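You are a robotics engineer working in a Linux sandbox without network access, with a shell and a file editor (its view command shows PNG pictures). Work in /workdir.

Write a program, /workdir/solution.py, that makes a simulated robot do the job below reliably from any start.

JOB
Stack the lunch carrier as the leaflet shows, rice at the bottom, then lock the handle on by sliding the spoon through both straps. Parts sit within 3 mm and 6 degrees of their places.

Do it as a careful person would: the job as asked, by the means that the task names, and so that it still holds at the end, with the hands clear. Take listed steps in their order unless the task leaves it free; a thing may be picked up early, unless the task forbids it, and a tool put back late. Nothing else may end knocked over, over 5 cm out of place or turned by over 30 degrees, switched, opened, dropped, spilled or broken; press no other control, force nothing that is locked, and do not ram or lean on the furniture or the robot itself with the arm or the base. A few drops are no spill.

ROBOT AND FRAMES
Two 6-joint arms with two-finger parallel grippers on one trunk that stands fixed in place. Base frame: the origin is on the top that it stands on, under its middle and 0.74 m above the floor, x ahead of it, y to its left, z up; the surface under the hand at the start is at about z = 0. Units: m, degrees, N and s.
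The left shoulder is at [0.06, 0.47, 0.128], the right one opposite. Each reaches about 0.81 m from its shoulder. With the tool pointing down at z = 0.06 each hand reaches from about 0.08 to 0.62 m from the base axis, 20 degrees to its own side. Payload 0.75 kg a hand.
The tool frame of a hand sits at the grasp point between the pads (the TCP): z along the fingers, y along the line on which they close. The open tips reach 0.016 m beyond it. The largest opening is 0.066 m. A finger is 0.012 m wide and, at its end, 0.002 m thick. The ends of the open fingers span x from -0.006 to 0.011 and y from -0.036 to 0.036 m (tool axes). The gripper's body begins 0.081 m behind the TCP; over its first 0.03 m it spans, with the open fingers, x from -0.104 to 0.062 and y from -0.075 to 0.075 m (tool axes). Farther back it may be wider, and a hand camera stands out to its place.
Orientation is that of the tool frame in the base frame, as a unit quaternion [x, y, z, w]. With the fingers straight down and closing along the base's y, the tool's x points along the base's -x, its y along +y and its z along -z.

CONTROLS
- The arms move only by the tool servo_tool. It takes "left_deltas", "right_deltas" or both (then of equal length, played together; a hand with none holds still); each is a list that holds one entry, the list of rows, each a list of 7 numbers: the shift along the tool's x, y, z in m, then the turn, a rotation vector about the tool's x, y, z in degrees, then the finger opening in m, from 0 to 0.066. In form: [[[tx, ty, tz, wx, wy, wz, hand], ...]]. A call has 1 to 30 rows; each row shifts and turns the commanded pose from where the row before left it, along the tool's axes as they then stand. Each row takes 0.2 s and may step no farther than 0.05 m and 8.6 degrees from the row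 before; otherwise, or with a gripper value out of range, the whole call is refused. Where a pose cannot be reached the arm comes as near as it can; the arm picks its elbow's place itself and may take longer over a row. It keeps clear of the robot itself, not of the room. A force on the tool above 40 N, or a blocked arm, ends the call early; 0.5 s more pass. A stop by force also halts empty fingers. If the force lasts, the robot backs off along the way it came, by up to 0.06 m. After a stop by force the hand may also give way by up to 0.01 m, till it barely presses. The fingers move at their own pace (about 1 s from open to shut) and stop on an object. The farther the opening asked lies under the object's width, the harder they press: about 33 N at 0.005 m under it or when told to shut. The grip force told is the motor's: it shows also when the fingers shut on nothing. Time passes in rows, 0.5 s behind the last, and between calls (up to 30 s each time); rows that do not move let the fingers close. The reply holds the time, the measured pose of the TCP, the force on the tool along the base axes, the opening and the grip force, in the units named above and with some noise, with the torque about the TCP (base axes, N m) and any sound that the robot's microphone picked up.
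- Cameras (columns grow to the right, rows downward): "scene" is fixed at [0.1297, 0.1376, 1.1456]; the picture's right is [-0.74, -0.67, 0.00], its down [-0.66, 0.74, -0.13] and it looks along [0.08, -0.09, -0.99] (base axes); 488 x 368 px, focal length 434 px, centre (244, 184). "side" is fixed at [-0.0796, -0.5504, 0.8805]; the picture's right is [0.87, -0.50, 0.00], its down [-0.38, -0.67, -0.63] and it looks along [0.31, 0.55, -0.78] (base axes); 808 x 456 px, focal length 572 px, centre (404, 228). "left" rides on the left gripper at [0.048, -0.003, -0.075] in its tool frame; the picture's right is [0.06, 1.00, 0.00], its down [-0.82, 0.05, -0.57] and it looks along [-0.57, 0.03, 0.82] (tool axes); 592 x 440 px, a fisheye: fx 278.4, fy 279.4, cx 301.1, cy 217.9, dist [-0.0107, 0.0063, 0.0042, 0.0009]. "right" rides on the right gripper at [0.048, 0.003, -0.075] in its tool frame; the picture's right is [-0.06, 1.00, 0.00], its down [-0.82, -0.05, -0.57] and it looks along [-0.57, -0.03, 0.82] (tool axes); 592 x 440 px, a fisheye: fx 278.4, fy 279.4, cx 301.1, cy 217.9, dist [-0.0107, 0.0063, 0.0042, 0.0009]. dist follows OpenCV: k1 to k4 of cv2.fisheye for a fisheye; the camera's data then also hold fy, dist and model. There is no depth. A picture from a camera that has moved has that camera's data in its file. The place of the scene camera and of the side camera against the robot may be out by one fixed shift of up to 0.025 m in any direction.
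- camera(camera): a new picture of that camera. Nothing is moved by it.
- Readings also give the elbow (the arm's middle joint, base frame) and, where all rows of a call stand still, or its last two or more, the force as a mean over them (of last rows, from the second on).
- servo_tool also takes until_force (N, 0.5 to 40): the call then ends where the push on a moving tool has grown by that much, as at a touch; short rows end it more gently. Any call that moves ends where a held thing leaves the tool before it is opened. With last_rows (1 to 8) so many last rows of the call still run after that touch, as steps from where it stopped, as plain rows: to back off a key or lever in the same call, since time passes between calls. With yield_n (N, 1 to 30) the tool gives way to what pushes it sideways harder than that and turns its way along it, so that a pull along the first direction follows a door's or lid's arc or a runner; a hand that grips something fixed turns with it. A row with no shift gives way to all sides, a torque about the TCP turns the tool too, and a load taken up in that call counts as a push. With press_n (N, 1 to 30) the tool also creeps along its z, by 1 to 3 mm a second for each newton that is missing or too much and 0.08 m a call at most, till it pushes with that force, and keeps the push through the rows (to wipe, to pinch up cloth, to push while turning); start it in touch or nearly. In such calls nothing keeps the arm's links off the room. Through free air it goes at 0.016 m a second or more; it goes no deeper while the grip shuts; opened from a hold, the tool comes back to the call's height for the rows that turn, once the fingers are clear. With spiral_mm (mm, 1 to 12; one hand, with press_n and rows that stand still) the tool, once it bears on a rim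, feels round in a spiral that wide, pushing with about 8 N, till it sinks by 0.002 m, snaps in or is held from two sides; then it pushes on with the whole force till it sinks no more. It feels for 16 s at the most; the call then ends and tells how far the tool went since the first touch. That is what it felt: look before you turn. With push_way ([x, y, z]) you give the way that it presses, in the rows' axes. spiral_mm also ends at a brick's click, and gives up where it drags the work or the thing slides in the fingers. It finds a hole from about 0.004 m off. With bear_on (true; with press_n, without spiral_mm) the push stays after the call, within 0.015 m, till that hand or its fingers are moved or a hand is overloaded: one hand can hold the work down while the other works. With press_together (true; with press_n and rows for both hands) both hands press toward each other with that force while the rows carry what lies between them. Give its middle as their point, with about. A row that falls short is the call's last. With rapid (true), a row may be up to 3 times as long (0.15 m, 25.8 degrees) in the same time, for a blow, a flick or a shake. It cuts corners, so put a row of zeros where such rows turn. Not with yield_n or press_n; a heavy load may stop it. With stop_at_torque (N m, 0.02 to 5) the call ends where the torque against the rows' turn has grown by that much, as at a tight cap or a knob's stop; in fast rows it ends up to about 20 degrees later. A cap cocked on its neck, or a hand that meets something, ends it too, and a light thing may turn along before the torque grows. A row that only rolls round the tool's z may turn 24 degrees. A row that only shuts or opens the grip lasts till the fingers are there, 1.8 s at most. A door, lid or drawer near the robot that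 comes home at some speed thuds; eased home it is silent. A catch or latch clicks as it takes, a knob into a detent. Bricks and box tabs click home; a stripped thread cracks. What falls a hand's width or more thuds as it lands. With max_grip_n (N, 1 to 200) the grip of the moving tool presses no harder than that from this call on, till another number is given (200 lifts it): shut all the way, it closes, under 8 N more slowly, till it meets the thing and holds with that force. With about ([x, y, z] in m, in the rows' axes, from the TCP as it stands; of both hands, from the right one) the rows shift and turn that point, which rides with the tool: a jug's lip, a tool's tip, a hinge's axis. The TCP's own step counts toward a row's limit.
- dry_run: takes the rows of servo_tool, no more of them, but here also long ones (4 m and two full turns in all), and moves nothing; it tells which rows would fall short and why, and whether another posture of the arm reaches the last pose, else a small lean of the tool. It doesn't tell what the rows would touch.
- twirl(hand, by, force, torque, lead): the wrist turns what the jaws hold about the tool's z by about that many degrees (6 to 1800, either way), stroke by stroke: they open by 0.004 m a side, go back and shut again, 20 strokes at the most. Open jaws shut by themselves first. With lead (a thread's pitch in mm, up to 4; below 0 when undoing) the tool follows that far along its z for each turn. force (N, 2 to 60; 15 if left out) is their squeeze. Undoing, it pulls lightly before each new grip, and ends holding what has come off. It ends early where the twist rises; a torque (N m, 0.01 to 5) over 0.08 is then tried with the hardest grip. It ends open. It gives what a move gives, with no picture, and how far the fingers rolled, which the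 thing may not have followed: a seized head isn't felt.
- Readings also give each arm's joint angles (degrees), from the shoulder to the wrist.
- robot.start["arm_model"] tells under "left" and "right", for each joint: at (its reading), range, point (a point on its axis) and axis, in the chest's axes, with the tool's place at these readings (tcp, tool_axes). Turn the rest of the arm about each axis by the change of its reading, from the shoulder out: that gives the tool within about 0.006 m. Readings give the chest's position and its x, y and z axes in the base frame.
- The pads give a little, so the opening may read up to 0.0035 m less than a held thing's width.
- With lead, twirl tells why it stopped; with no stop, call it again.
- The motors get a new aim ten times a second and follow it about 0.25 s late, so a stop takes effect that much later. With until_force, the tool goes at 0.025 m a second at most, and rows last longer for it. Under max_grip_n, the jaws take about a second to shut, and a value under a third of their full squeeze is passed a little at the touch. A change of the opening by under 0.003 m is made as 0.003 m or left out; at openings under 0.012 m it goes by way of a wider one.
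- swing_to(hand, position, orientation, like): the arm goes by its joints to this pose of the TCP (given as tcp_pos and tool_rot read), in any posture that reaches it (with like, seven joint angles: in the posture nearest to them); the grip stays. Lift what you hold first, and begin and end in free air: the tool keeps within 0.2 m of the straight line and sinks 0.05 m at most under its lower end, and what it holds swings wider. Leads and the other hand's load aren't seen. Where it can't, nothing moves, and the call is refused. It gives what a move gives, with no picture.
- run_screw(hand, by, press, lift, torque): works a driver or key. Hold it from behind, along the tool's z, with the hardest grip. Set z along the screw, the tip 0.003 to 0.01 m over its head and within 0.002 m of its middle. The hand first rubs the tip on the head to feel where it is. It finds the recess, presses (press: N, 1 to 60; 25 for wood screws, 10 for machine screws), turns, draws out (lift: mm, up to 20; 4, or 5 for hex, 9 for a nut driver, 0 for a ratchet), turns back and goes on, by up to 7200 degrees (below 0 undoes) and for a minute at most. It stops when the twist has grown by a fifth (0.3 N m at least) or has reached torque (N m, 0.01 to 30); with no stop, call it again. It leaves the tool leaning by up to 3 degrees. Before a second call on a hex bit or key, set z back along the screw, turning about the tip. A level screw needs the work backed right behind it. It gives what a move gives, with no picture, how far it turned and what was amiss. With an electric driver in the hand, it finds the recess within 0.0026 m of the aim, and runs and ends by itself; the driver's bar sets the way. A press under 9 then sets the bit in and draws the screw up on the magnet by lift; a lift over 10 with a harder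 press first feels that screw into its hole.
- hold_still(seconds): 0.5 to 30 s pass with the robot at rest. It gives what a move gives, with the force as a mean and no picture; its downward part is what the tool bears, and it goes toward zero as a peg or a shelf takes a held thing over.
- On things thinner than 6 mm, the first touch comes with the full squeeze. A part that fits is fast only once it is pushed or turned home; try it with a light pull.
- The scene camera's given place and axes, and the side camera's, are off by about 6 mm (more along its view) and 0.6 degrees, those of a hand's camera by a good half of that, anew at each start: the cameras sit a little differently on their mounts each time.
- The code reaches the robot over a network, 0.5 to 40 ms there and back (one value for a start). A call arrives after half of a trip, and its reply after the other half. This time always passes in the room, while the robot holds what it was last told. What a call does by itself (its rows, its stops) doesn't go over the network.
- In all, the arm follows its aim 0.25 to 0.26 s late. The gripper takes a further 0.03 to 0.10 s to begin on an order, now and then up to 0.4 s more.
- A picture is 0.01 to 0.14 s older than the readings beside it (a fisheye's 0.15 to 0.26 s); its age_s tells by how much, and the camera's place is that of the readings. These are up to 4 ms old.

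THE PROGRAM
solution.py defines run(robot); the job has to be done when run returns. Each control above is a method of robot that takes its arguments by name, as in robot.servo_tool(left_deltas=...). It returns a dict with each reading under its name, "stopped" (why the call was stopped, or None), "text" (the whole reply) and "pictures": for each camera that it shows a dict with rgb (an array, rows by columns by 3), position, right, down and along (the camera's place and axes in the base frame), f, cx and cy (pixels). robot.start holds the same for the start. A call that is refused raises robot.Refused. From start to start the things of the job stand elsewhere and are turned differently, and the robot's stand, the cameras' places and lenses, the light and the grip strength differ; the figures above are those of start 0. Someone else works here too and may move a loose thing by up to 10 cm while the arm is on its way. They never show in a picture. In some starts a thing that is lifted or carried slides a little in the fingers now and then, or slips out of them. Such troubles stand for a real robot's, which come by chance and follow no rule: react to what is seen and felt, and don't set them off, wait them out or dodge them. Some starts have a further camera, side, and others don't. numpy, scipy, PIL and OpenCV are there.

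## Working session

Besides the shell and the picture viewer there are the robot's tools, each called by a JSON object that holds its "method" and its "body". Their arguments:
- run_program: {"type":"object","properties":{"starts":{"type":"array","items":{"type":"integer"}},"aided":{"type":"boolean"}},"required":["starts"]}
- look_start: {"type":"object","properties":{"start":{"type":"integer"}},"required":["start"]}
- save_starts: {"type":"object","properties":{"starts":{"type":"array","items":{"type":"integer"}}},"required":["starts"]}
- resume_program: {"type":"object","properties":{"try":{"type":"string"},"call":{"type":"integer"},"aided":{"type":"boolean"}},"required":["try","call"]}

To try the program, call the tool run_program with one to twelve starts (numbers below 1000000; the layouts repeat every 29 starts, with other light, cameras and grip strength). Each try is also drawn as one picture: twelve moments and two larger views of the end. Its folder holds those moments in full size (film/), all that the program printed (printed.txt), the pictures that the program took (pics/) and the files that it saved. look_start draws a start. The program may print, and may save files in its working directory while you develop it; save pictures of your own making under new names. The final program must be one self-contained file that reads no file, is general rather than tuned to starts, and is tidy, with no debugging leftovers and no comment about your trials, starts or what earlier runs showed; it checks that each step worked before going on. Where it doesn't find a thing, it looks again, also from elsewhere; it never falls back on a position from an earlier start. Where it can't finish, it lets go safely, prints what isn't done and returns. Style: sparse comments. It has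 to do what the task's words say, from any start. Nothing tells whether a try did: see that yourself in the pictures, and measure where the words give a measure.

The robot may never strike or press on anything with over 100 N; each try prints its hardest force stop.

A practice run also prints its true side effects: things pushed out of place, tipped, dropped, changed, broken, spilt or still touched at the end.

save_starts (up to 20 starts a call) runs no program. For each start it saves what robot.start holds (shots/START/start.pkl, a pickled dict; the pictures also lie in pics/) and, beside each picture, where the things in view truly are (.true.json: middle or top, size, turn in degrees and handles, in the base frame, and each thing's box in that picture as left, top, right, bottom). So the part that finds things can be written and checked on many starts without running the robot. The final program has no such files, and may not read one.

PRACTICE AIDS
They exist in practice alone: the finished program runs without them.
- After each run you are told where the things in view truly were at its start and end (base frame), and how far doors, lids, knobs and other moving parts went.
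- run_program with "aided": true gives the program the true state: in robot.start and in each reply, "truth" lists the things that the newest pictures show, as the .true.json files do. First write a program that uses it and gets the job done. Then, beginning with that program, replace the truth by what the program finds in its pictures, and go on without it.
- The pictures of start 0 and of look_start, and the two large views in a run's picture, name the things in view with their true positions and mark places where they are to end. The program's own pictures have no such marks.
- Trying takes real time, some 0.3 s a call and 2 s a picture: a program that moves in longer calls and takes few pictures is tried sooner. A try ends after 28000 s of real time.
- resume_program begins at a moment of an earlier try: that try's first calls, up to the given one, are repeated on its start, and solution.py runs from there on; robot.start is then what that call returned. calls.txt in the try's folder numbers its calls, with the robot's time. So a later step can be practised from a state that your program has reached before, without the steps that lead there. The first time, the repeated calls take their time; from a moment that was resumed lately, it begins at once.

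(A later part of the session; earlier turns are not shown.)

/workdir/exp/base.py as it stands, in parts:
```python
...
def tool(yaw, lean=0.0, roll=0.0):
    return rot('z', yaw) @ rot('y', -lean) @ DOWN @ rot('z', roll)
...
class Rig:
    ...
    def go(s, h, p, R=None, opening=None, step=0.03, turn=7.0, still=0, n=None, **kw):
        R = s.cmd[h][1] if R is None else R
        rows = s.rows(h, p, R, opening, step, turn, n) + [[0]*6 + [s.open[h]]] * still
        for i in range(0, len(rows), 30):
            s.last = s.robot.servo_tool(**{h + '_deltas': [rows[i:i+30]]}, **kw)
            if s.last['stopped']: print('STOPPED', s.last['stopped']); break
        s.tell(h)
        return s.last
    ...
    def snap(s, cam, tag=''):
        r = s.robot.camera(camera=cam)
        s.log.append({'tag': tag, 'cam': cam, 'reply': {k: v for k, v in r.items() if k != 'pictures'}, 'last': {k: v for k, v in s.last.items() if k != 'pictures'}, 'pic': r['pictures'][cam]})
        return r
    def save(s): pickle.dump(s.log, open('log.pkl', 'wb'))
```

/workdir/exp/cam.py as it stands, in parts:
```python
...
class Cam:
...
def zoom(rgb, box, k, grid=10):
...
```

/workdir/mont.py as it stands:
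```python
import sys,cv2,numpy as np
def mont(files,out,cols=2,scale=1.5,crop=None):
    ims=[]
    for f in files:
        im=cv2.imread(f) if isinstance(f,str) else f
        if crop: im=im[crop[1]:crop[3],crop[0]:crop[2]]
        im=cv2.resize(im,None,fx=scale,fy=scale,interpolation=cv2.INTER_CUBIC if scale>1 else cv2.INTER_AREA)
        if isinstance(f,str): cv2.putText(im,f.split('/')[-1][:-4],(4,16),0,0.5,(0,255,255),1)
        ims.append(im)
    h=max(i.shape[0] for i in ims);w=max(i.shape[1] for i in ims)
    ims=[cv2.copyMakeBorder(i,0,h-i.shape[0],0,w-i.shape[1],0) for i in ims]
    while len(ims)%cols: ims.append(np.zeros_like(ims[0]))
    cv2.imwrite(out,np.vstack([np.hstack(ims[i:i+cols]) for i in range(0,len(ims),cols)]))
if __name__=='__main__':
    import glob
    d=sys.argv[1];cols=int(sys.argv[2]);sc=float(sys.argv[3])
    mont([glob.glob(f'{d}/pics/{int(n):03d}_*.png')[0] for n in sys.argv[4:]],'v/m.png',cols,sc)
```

```bash
cd /workdir; cut -c1-190 runs/004_start4/printed.txt | sed -n 8,36p; cat > show.py <<'E'
import sys,pickle,cv2
from mont import mont
L=pickle.load(open(sys.argv[1]+'/log.pkl','rb'))
ims=[]
for t in sys.argv[4:]:
    for l in L:
        if l['tag']==t:
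            im=l['pic']['rgb'][:,:,::-1].copy(); cv2.putText(im,t,(2,12),0,.45,(0,255,255)); ims.append(im)
mont(ims,'v/m.png',int(sys.argv[2]),float(sys.argv[3]))
E
python3 show.py runs/004_start4 3 1.05 pre3 pre3r shut up upr up2r over overr leaf2
```

```text
l t=14.5 cmd [0.3817 0.2633 0.137 ] err [ 0.7 -0.4 -2.8] [-0.3  0.8  0.5] F [4.0, -2.5, -0.3] op 0.03 0.1 q [32.4, 7.3, 0.0, 99.0, 0.7, 74.3, -66.3]
r t=17.0 cmd [0.44 0.08 0.12] err [ 0.3 -2.1 -5.2] [-1.2 -0.2  0. ] F [-4.3, -4.2, 0.4] op 0.066 0.0 q [43.7, 45.8, 0.0, 58.8, 61.0, 49.6, -82.6]
l t=18.5 cmd [0.3817 0.2633 0.077 ] err [ 0.7 -1.8  4.9] [-0.9 -0.2  0.5] F [1.2, -0.2, 2.7] op 0.03 0.1 q [32.5, 10.2, 0.0, 105.7, 0.7, 63.4, -66.4]
l t=19.8 cmd [0.3817 0.2633 0.053 ] err [ 0.4 -2.5  5.8] [-0.9 -0.2  0.4] F [-0.1, 0.4, 2.1] op 0.03 0.1 q [32.7, 12.3, 0.0, 107.7, 0.7, 59.3, -66.4]
    rice [0.434, 0.255, 0.031] 81.0 0 [0.008, 0.053] | frame [0.31, 0.08, 0.124] -90.0 0
l t=21.4 cmd [0.3817 0.2633 0.053 ] err [ 0.  -2.5  4.8] [-0.8 -0.3  0.1] F [1.0, -0.7, 3.9] op 0.0034 24.7 q [32.7, 12.3, 0.0, 107.8, 0.7, 59.2, -66.6]
{'name': 'rice tier', 'centre': [0.437, 0.255, 0.033], 'size': [0.128, 0.108, 0.045], 'yaw': 82.0, 'tilt': 3, 'foot_top_z': [0.008, 0.058]}
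    rice [0.437, 0.255, 0.033] 82.0 3 [0.008, 0.058] | frame [0.31, 0.08, 0.124] -90.0 0
l t=23.5 cmd [0.3817 0.2633 0.117 ] err [ -4.4   0.8 -10.2] [ 0.4  1.7 -0. ] F [-0.1, 0.4, -5.2] op 0.0034 25.7 q [32.7, 8.7, 0.0, 102.6, 0.6, 70.3, -66.6]
{'name': 'rice tier', 'centre': [0.433, 0.26, 0.08], 'size': [0.128, 0.108, 0.045], 'yaw': 83.0, 'tilt': 2, 'foot_top_z': [0.055, 0.104]}
    rice [0.433, 0.26, 0.08] 83.0 2 [0.055, 0.104] | frame [0.31, 0.08, 0.124] -90.0 0
l t=25.6 cmd [0.3817 0.2633 0.217 ] err [ -1.   -0.8 -10.8] [ 0.2  1.7 -0.1] F [-0.2, -0.4, -5.4] op 0.0034 25.5 q [32.6, 5.4, 0.0, 87.5, 0.6, 88.6, -66.6]
    rice [0.437, 0.261, 0.179] 84.0 2 [0.154, 0.204] | frame [0.31, 0.08, 0.124] -90.0 0
r t=27.6 cmd [ 0.44 -0.05  0.2 ] err [  3.    1.  -12.3] [-1.1  0.4  0. ] F [4.8, 2.1, -1.3] op 0.066 0.0 q [34.3, 26.1, 0.0, 73.9, 48.4, 61.8, -77.4]
l t=29.7 cmd [0.3817 0.2633 0.317 ] err [-1.6  0.7 -1.2] [-0.4  0.6 -0.3] F [-4.6, 0.9, -6.4] op 0.0034 24.8 q [32.4, 7.5, 0.0, 63.5, 0.6, 109.3, -66.7]
    rice [0.436, 0.262, 0.29] 86.0 2 [0.265, 0.315] | frame [0.31, 0.08, 0.124] -90.0 0
l t=33.2 cmd [0.257 0.08  0.318] err [-2.4  1.8  0. ] [ 0.2  0.1 -0.1] F [-1.2, 4.2, -4.8] op 0.0034 25.3 q [63.4, 21.7, 0.0, 42.0, -0.1, 116.6, -26.8]
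    rice [0.31, 0.084, 0.293] 95.0 4 [0.266, 0.321] | frame [0.31, 0.08, 0.124] -90.0 0
l t=34.5 cmd [0.257 0.076 0.305] err [ 0.2  0.4 -0.7] [0.2 0.1 0.4] F [2.1, -4.8, 0.8] op 0.0034 24.9 q [63.4, 21.7, 0.0, 44.8, -0.1, 113.8, -31.3]
    rice [0.313, 0.074, 0.28] 91.0 4 [0.252, 0.307] | frame [0.31, 0.08, 0.124] -90.0 0
l t=35.8 cmd [0.254 0.082 0.3  ] err [ 1.2 -2.4 -7.2] [1.2 0.4 0.3] F [4.0, -7.2, 1.5] op 0.0034 24.7 q [63.4, 20.1, 0.0, 49.7, -0.1, 111.4, -32.4]
r t=37.5 cmd [0.4  0.   0.24] err [ 2.6 -0.5 -3. ] [-1.  -0.5 -0. ] F [-5.6, -4.9, -2.1] op 0.066 0.1 q [38.9, 48.4, 0.0, 25.0, 49.5, 98.0, -74.8]
    rice [0.311, 0.077, 0.268] 89.0 3 [0.242, 0.293] | frame [0.31, 0.08, 0.124] -90.0 0
l t=38.7 cmd [0.253 0.085 0.292] err [ 1.2 -3.1 -6.8] [ 1.   0.4 -0.1] F [4.4, -7.1, 2.0] op 0.0034 24.7 q [63.4, 18.5, 0.0, 53.7, -0.1, 108.8, -31.7]
    rice [0.311, 0.08, 0.26] 90.0 3 [0.234, 0.286] | frame [0.31, 0.08, 0.124] -90.0 0
l t=40.0 cmd [0.252 0.085 0.282] err [ 2.  -2.4 -6.7] [1.  0.4 0.1] F [3.4, -7.6, 0.8] op 0.0034 25.3 q [63.4, 17.7, 0.0, 57.0, -0.1, 106.4, -31.7]
    rice [0.311, 0.08, 0.25] 90.0 3 [0.224, 0.276] | frame [0.31, 0.08, 0.124] -90.0 0
l t=41.3 cmd [0.251 0.085 0.272] err [ 1.9 -2.7 -7.1] [1.  0.4 0.1] F [3.6, -7.1, 0.8] op 0.0034 25.4 q [63.6, 16.9, 0.0, 60.2, -0.1, 104.0, -31.5]
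    rice [0.31, 0.08, 0.24] 89.0 4 [0.214, 0.266] | frame [0.31, 0.08, 0.124] -90.0 0
```

View /workdir/v/m.png

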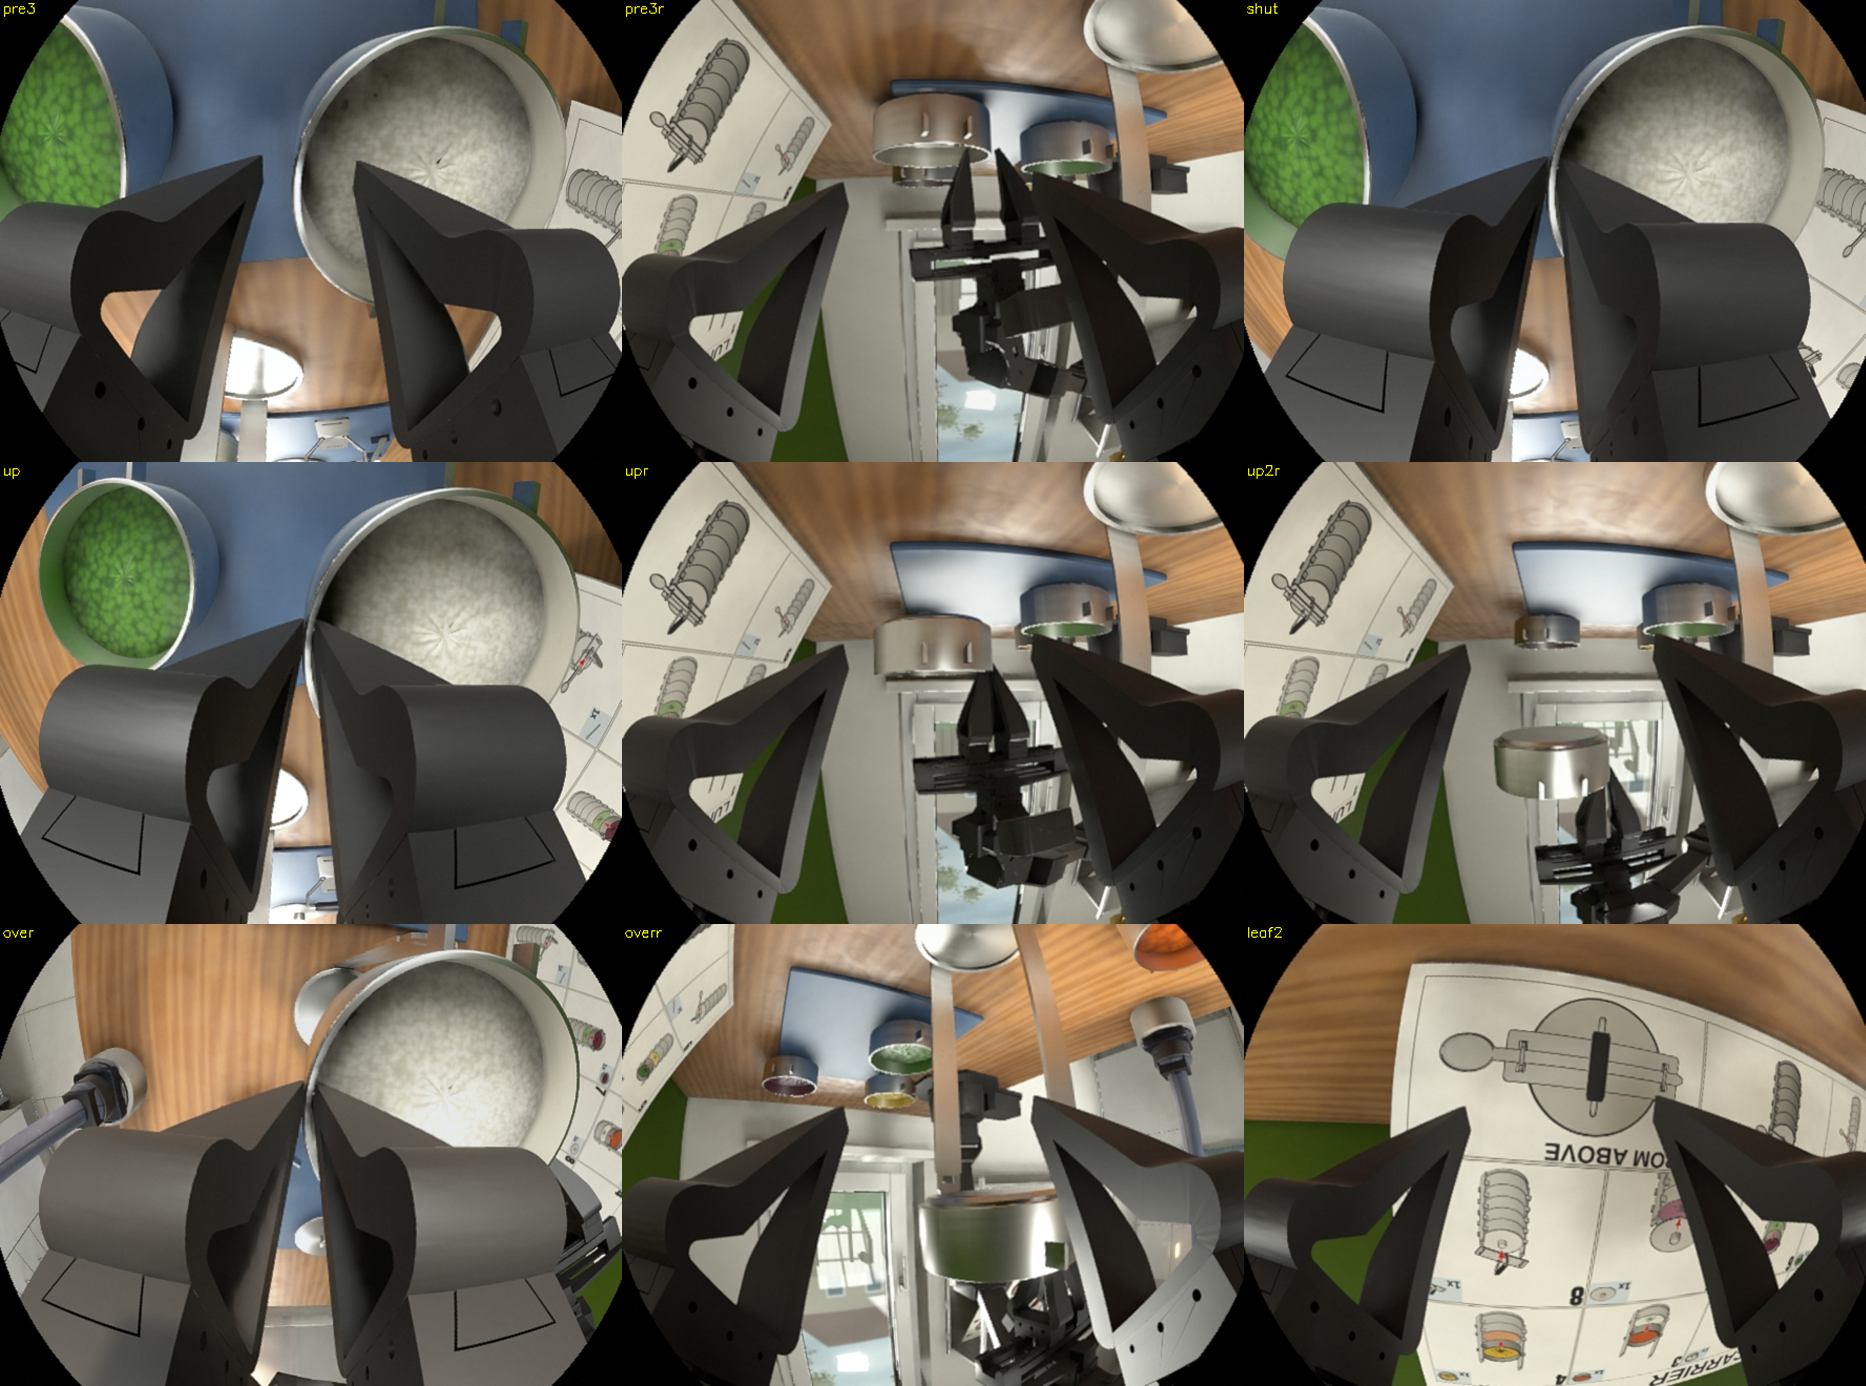

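```bash
cd /workdir; cat > exp/e3.py <<'E'
def thing(r, name):
    for t in r['truth']:
        if t['name'].startswith(name): return t
def tt(g, name):
    t = thing(g.last, name)
    print('   ', name, t and (t['centre'], t['yaw'], t['tilt'], t['foot_top_z'])); return t
def run(robot):
    g = Rig(robot)
    g.go('left', [0.341, 0.12, 0.30], tool(0, 10))
    g.go('right', [0.36, -0.1, 0.2], tool(70, 40))
    p = np.array([0.308, 0.139, 0.235])
    g.go('left', p + [0, 0, 0.06], tool(0), opening=0.04, still=2); g.snap('left', 'a'); g.snap('right', 'ar')
    g.go('left', p, step=0.01, still=2); g.snap('left', 'b'); g.snap('right', 'br'); tt(g, 'carrier frame')
    g.go('left', p, opening=0, still=2); tt(g, 'carrier frame')
    g.go('left', p + [0, 0, 0.035], step=0.01, still=2); tt(g, 'carrier frame'); g.snap('left', 'c'); g.snap('right', 'cr')
    g.go('left', [0.20, 0.07, 0.27], tool(90), step=0.01, turn=4, still=2); tt(g, 'carrier frame'); g.snap('left', 'd'); g.snap('right', 'dr')
    g.go('left', [0.20, 0.07, 0.228], step=0.01, still=2); tt(g, 'carrier frame')
    g.go('left', [0.20, 0.07, 0.228], opening=0.04, still=2); tt(g, 'carrier frame')
    g.go('left', [0.20, 0.07, 0.30], step=0.01, still=2); tt(g, 'carrier frame'); g.snap('left', 'e'); g.snap('right', 'er')
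    g.save()
E
cat exp/base.py exp/e3.py > solution.py
```

```text
(no output)
```

{"method": "run_program", "body": {"starts": [9], "aided": true}}

```text
start 9: the program ran to its end; ended at 24 s after 20 calls; force stops 0; side effects: none; picture: runs/005_start9/film.png
truly, at the start (base frame, m): carrier frame middle [0.31, 0.08, 0.124], turned -90.0 degrees; rice tier middle [0.435, 0.257, 0.031], turned -94.0 degrees; sambar tier middle [0.223, -0.063, 0.031], turned -176.0 degrees; kootu tier middle [0.239, 0.461, 0.031], turned -38.0 degrees; beans tier middle [0.295, 0.228, 0.031], turned -5.0 degrees; beetroot tier middle [0.416, 0.457, 0.031], turned 61.0 degrees; carrier lid middle [0.262, -0.318, 0.02], turned -87.0 degrees; carrier handle middle [0.385, -0.115, 0.037], turned -90.0 degrees; locking spoon middle [0.453, -0.223, 0.019], turned -90.0 degrees; lunch carrier leaflet middle [0.636, 0.099, 0.133], turned -91.0 degrees; draining board middle [0.345, -0.185, 0.01], turned -90.0 degrees; draining board middle [0.368, 0.341, 0.004], turned -94.0 degrees
truly, at the end (base frame, m): carrier frame middle [0.258, 0.081, 0.124], turned -1.0 degrees; rice tier middle [0.435, 0.257, 0.031], turned -94.0 degrees; sambar tier middle [0.223, -0.063, 0.031], turned -176.0 degrees; kootu tier middle [0.239, 0.461, 0.031], turned -38.0 degrees; beans tier middle [0.295, 0.228, 0.031], turned -5.0 degrees; beetroot tier middle [0.416, 0.457, 0.031], turned 61.0 degrees; carrier lid middle [0.262, -0.318, 0.02], turned -87.0 degrees; carrier handle middle [0.385, -0.115, 0.037], turned -90.0 degrees; locking spoon middle [0.453, -0.223, 0.019], turned -90.0 degrees; draining board middle [0.345, -0.185, 0.01], turned -90.0 degrees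; lunch carrier leaflet middle [0.636, 0.099, 0.133], turned -91.0 degrees; draining board middle [0.368, 0.341, 0.004], turned -94.0 degrees
l t=1.1 cmd [0.341 0.12  0.3  ] err [ 0.5 -2.3 -6.1] [0.3 0.8 0.3] F [4.8, -6.1, 4.0] op 0.0659 0.0 q [54.8, 17.8, 0.0, 53.6, -7.8, 103.5, 52.8]
r t=4.4 cmd [ 0.36 -0.1   0.2 ] err [-1.6 -2.5 -3.4] [-1.  -0.  -0.1] F [-1.6, -2.5, -0.3] op 0.0659 0.0 q [44.5, 1.2, 0.0, 103.3, 23.5, 41.6, -38.6]
l t=5.7 cmd [0.308 0.139 0.295] err [ 1.  -2.9 -4.1] [ 0.2 -0.1 -0.3] F [3.6, -5.4, 1.8] op 0.0399 0.0 q [53.4, 13.8, 0.0, 59.7, -0.2, 106.7, 53.0]
l t=7.8 cmd [0.308 0.139 0.235] err [ 1.1 -0.9 -4. ] [ 0.5  0.1 -0.2] F [3.9, -5.6, 3.2] op 0.0399 0.1 q [53.2, 11.3, 0.0, 74.8, -0.2, 94.3, 52.9]
    carrier frame ([0.31, 0.08, 0.124], -90.0, 0, [0.0, 0.248])
l t=9.7 cmd [0.308 0.139 0.235] err [ 0.  -1.2 -4. ] [ 0.2  0.5 -0.1] F [2.2, -4.4, 1.1] op 0.0027 32.7 q [53.2, 11.3, 0.0, 74.8, 0.2, 94.3, 53.1]
    carrier frame ([0.309, 0.08, 0.124], -91.0, 0, [0.0, 0.248])
l t=11.4 cmd [0.308 0.139 0.27 ] err [-0.8  2.4 -1.4] [0.3 0.  0. ] F [-4.0, 4.4, -7.2] op 0.0029 32.8 q [53.1, 11.4, 0.0, 67.4, -0.1, 101.4, 53.1]
    carrier frame ([0.308, 0.087, 0.142], -92.0, 2, [0.016, 0.269])
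l t=17.0 cmd [0.2  0.07 0.27] err [-1.4  1.9 -2.5] [ 0.3 -0.  -0.2] F [-1.0, 5.0, -8.1] op 0.0029 33.3 q [70.9, 13.7, 0.0, 64.4, -0.1, 102.2, 160.7]
    carrier frame ([0.258, 0.078, 0.142], -2.0, 3, [0.015, 0.269])
l t=18.9 cmd [0.2   0.07  0.228] err [-6.2  1.7 21.8] [-2.7 -0.9 -0.1] F [-3.5, 1.0, 24.7] op 0.0029 32.9 q [71.4, 10.4, 0.0, 72.6, 0.0, 94.2, 161.3]
    carrier frame ([0.257, 0.076, 0.126], -1.0, 2, [-0.001, 0.252])
l t=21.7 cmd [0.2   0.07  0.228] err [-5.7  1.9 21.9] [-2.7 -0.9  0. ] F [-0.1, -0.2, -0.1] op 0.0399 0.1 q [71.3, 10.4, 0.0, 72.6, 0.0, 94.2, 161.3]
    carrier frame ([0.258, 0.081, 0.124], -1.0, 0, [0.0, 0.248])
l t=24.2 cmd [0.2  0.07 0.3 ] err [-2.2  2.4  2.4] [-0.3 -0.2  0. ] F [-1.7, 2.7, -1.5] op 0.0399 0.1 q [71.0, 15.3, 0.0, 55.1, -0.1, 109.2, 160.9]
    carrier frame ([0.258, 0.081, 0.124], -1.0, 0, [0.0, 0.248])
```

```bash
cd /workdir; python3 show.py runs/005_start9 3 1.05 b c d br cr dr; python3 - <<'E'
import pickle
L=pickle.load(open('runs/005_start9/log.pkl','rb'))
print([l for l in L if l['tag']=='c'][0]['last']['text'])
E
```

```text
time_s: 11.4
left_tcp_pos: [0.3072, 0.1414, 0.2686]
left_tool_rot: [0.0, 1.0, 0.003, 0.0]
left_wrist_force: [-4.0, 4.4, -7.2]
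left_mean force: [-3.12, 3.93, -7.04]
left_ft_torque: [0.06, -0.04, -0.01]
left_opening: 0.0029
left_finger_force: 32.8
left_joint angles: [53.1, 11.4, 0.0, 67.4, -0.1, 101.4, 53.1]
left_elbow: [0.1311, 0.3761, 0.4102]
right_tcp_pos: [0.3586, -0.1017, 0.1971]
right_tool_rot: [-0.542, 0.77, 0.189, 0.278]
right_wrist_force: [-0.7, -0.8, -0.5]
right_mean force: [-1.55, -1.46, 0.29]
right_ft_torque: [-0.07, 0.04, 0.02]
right_opening: 0.0659
right_finger_force: 0.0
right_joint angles: [44.5, 1.2, 0.0, 103.3, 23.7, 41.4, -38.9]
right_elbow: [0.1069, -0.4239, 0.4271]
left joints allow a turn about the tool's z of: [220.0, -120.0]
chest position: [-0.0002, 0.0, 0.128]
chest axes: [[1.0, 0.0, 0.0], [0.0, 1.0, 0.0], [0.0, 0.0, 1.0]]
```

View /workdir/v/m.png

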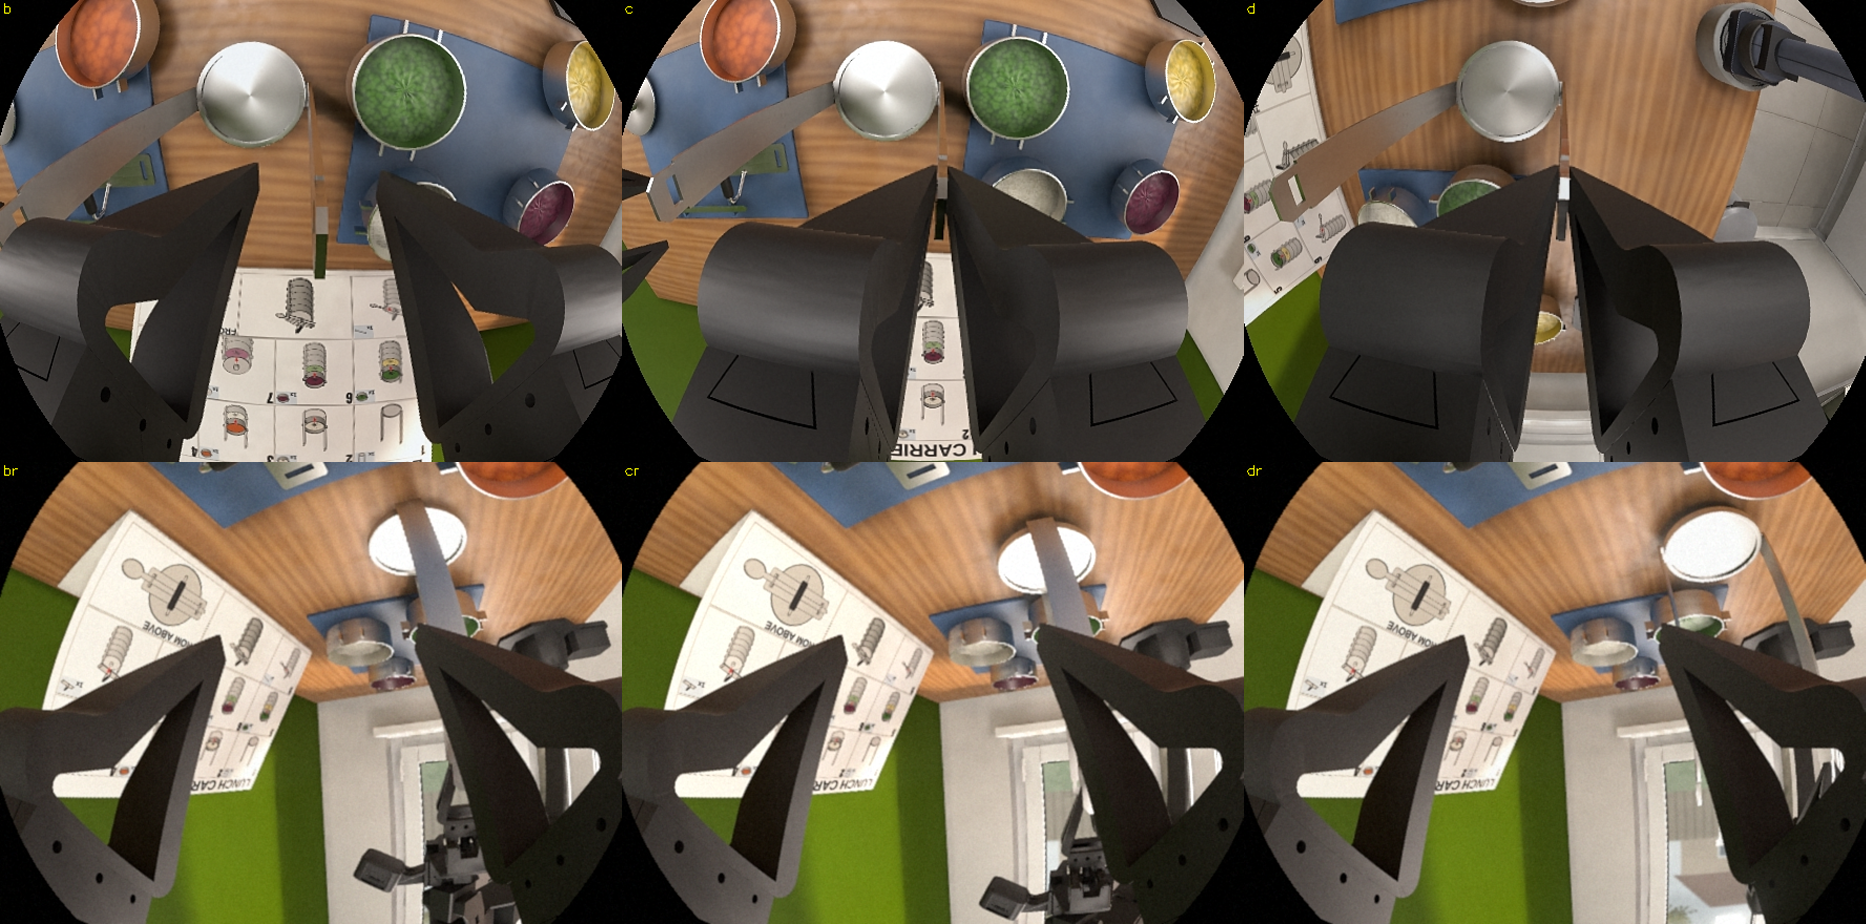

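```bash
cd /workdir; python3 - <<'E'
exec(open('exp/cam.py').read())
from mont import mont
L=pickle.load(open('runs/004_start4/log.pkl','rb'))
T={}
for l in L: T.setdefault(l['tag'],[]).append(Cam(l['pic']))
print({k:len(v) for k,v in T.items()})
mont([zoom(T['overr'][0].rgb,(270,220,440,350),4),zoom(T['up2r'][0].rgb,(220,240,370,340),4),zoom(T['upr'][0].rgb,(220,130,380,220),4),zoom(T['downr'][0].rgb,(250,160,420,290),4),zoom(T['downr'][2].rgb,(250,0,420,110),4),zoom(T['leaf2'][0].rgb,(170,60,430,220),2.6)],'v/a.png',3,0.9)
E
```

```text
{'leaf': 1, 'leaf2': 1, 'pre': 1, 'pre2': 1, 'pre2r': 1, 'pre3': 1, 'pre3r': 1, '': 24, 'shut': 1, 'shutr': 1, 'up': 1, 'upr': 1, 'up2': 1, 'up2r': 1, 'over': 1, 'overr': 1, 'down': 3, 'downr': 3, 'rel': 1}
```

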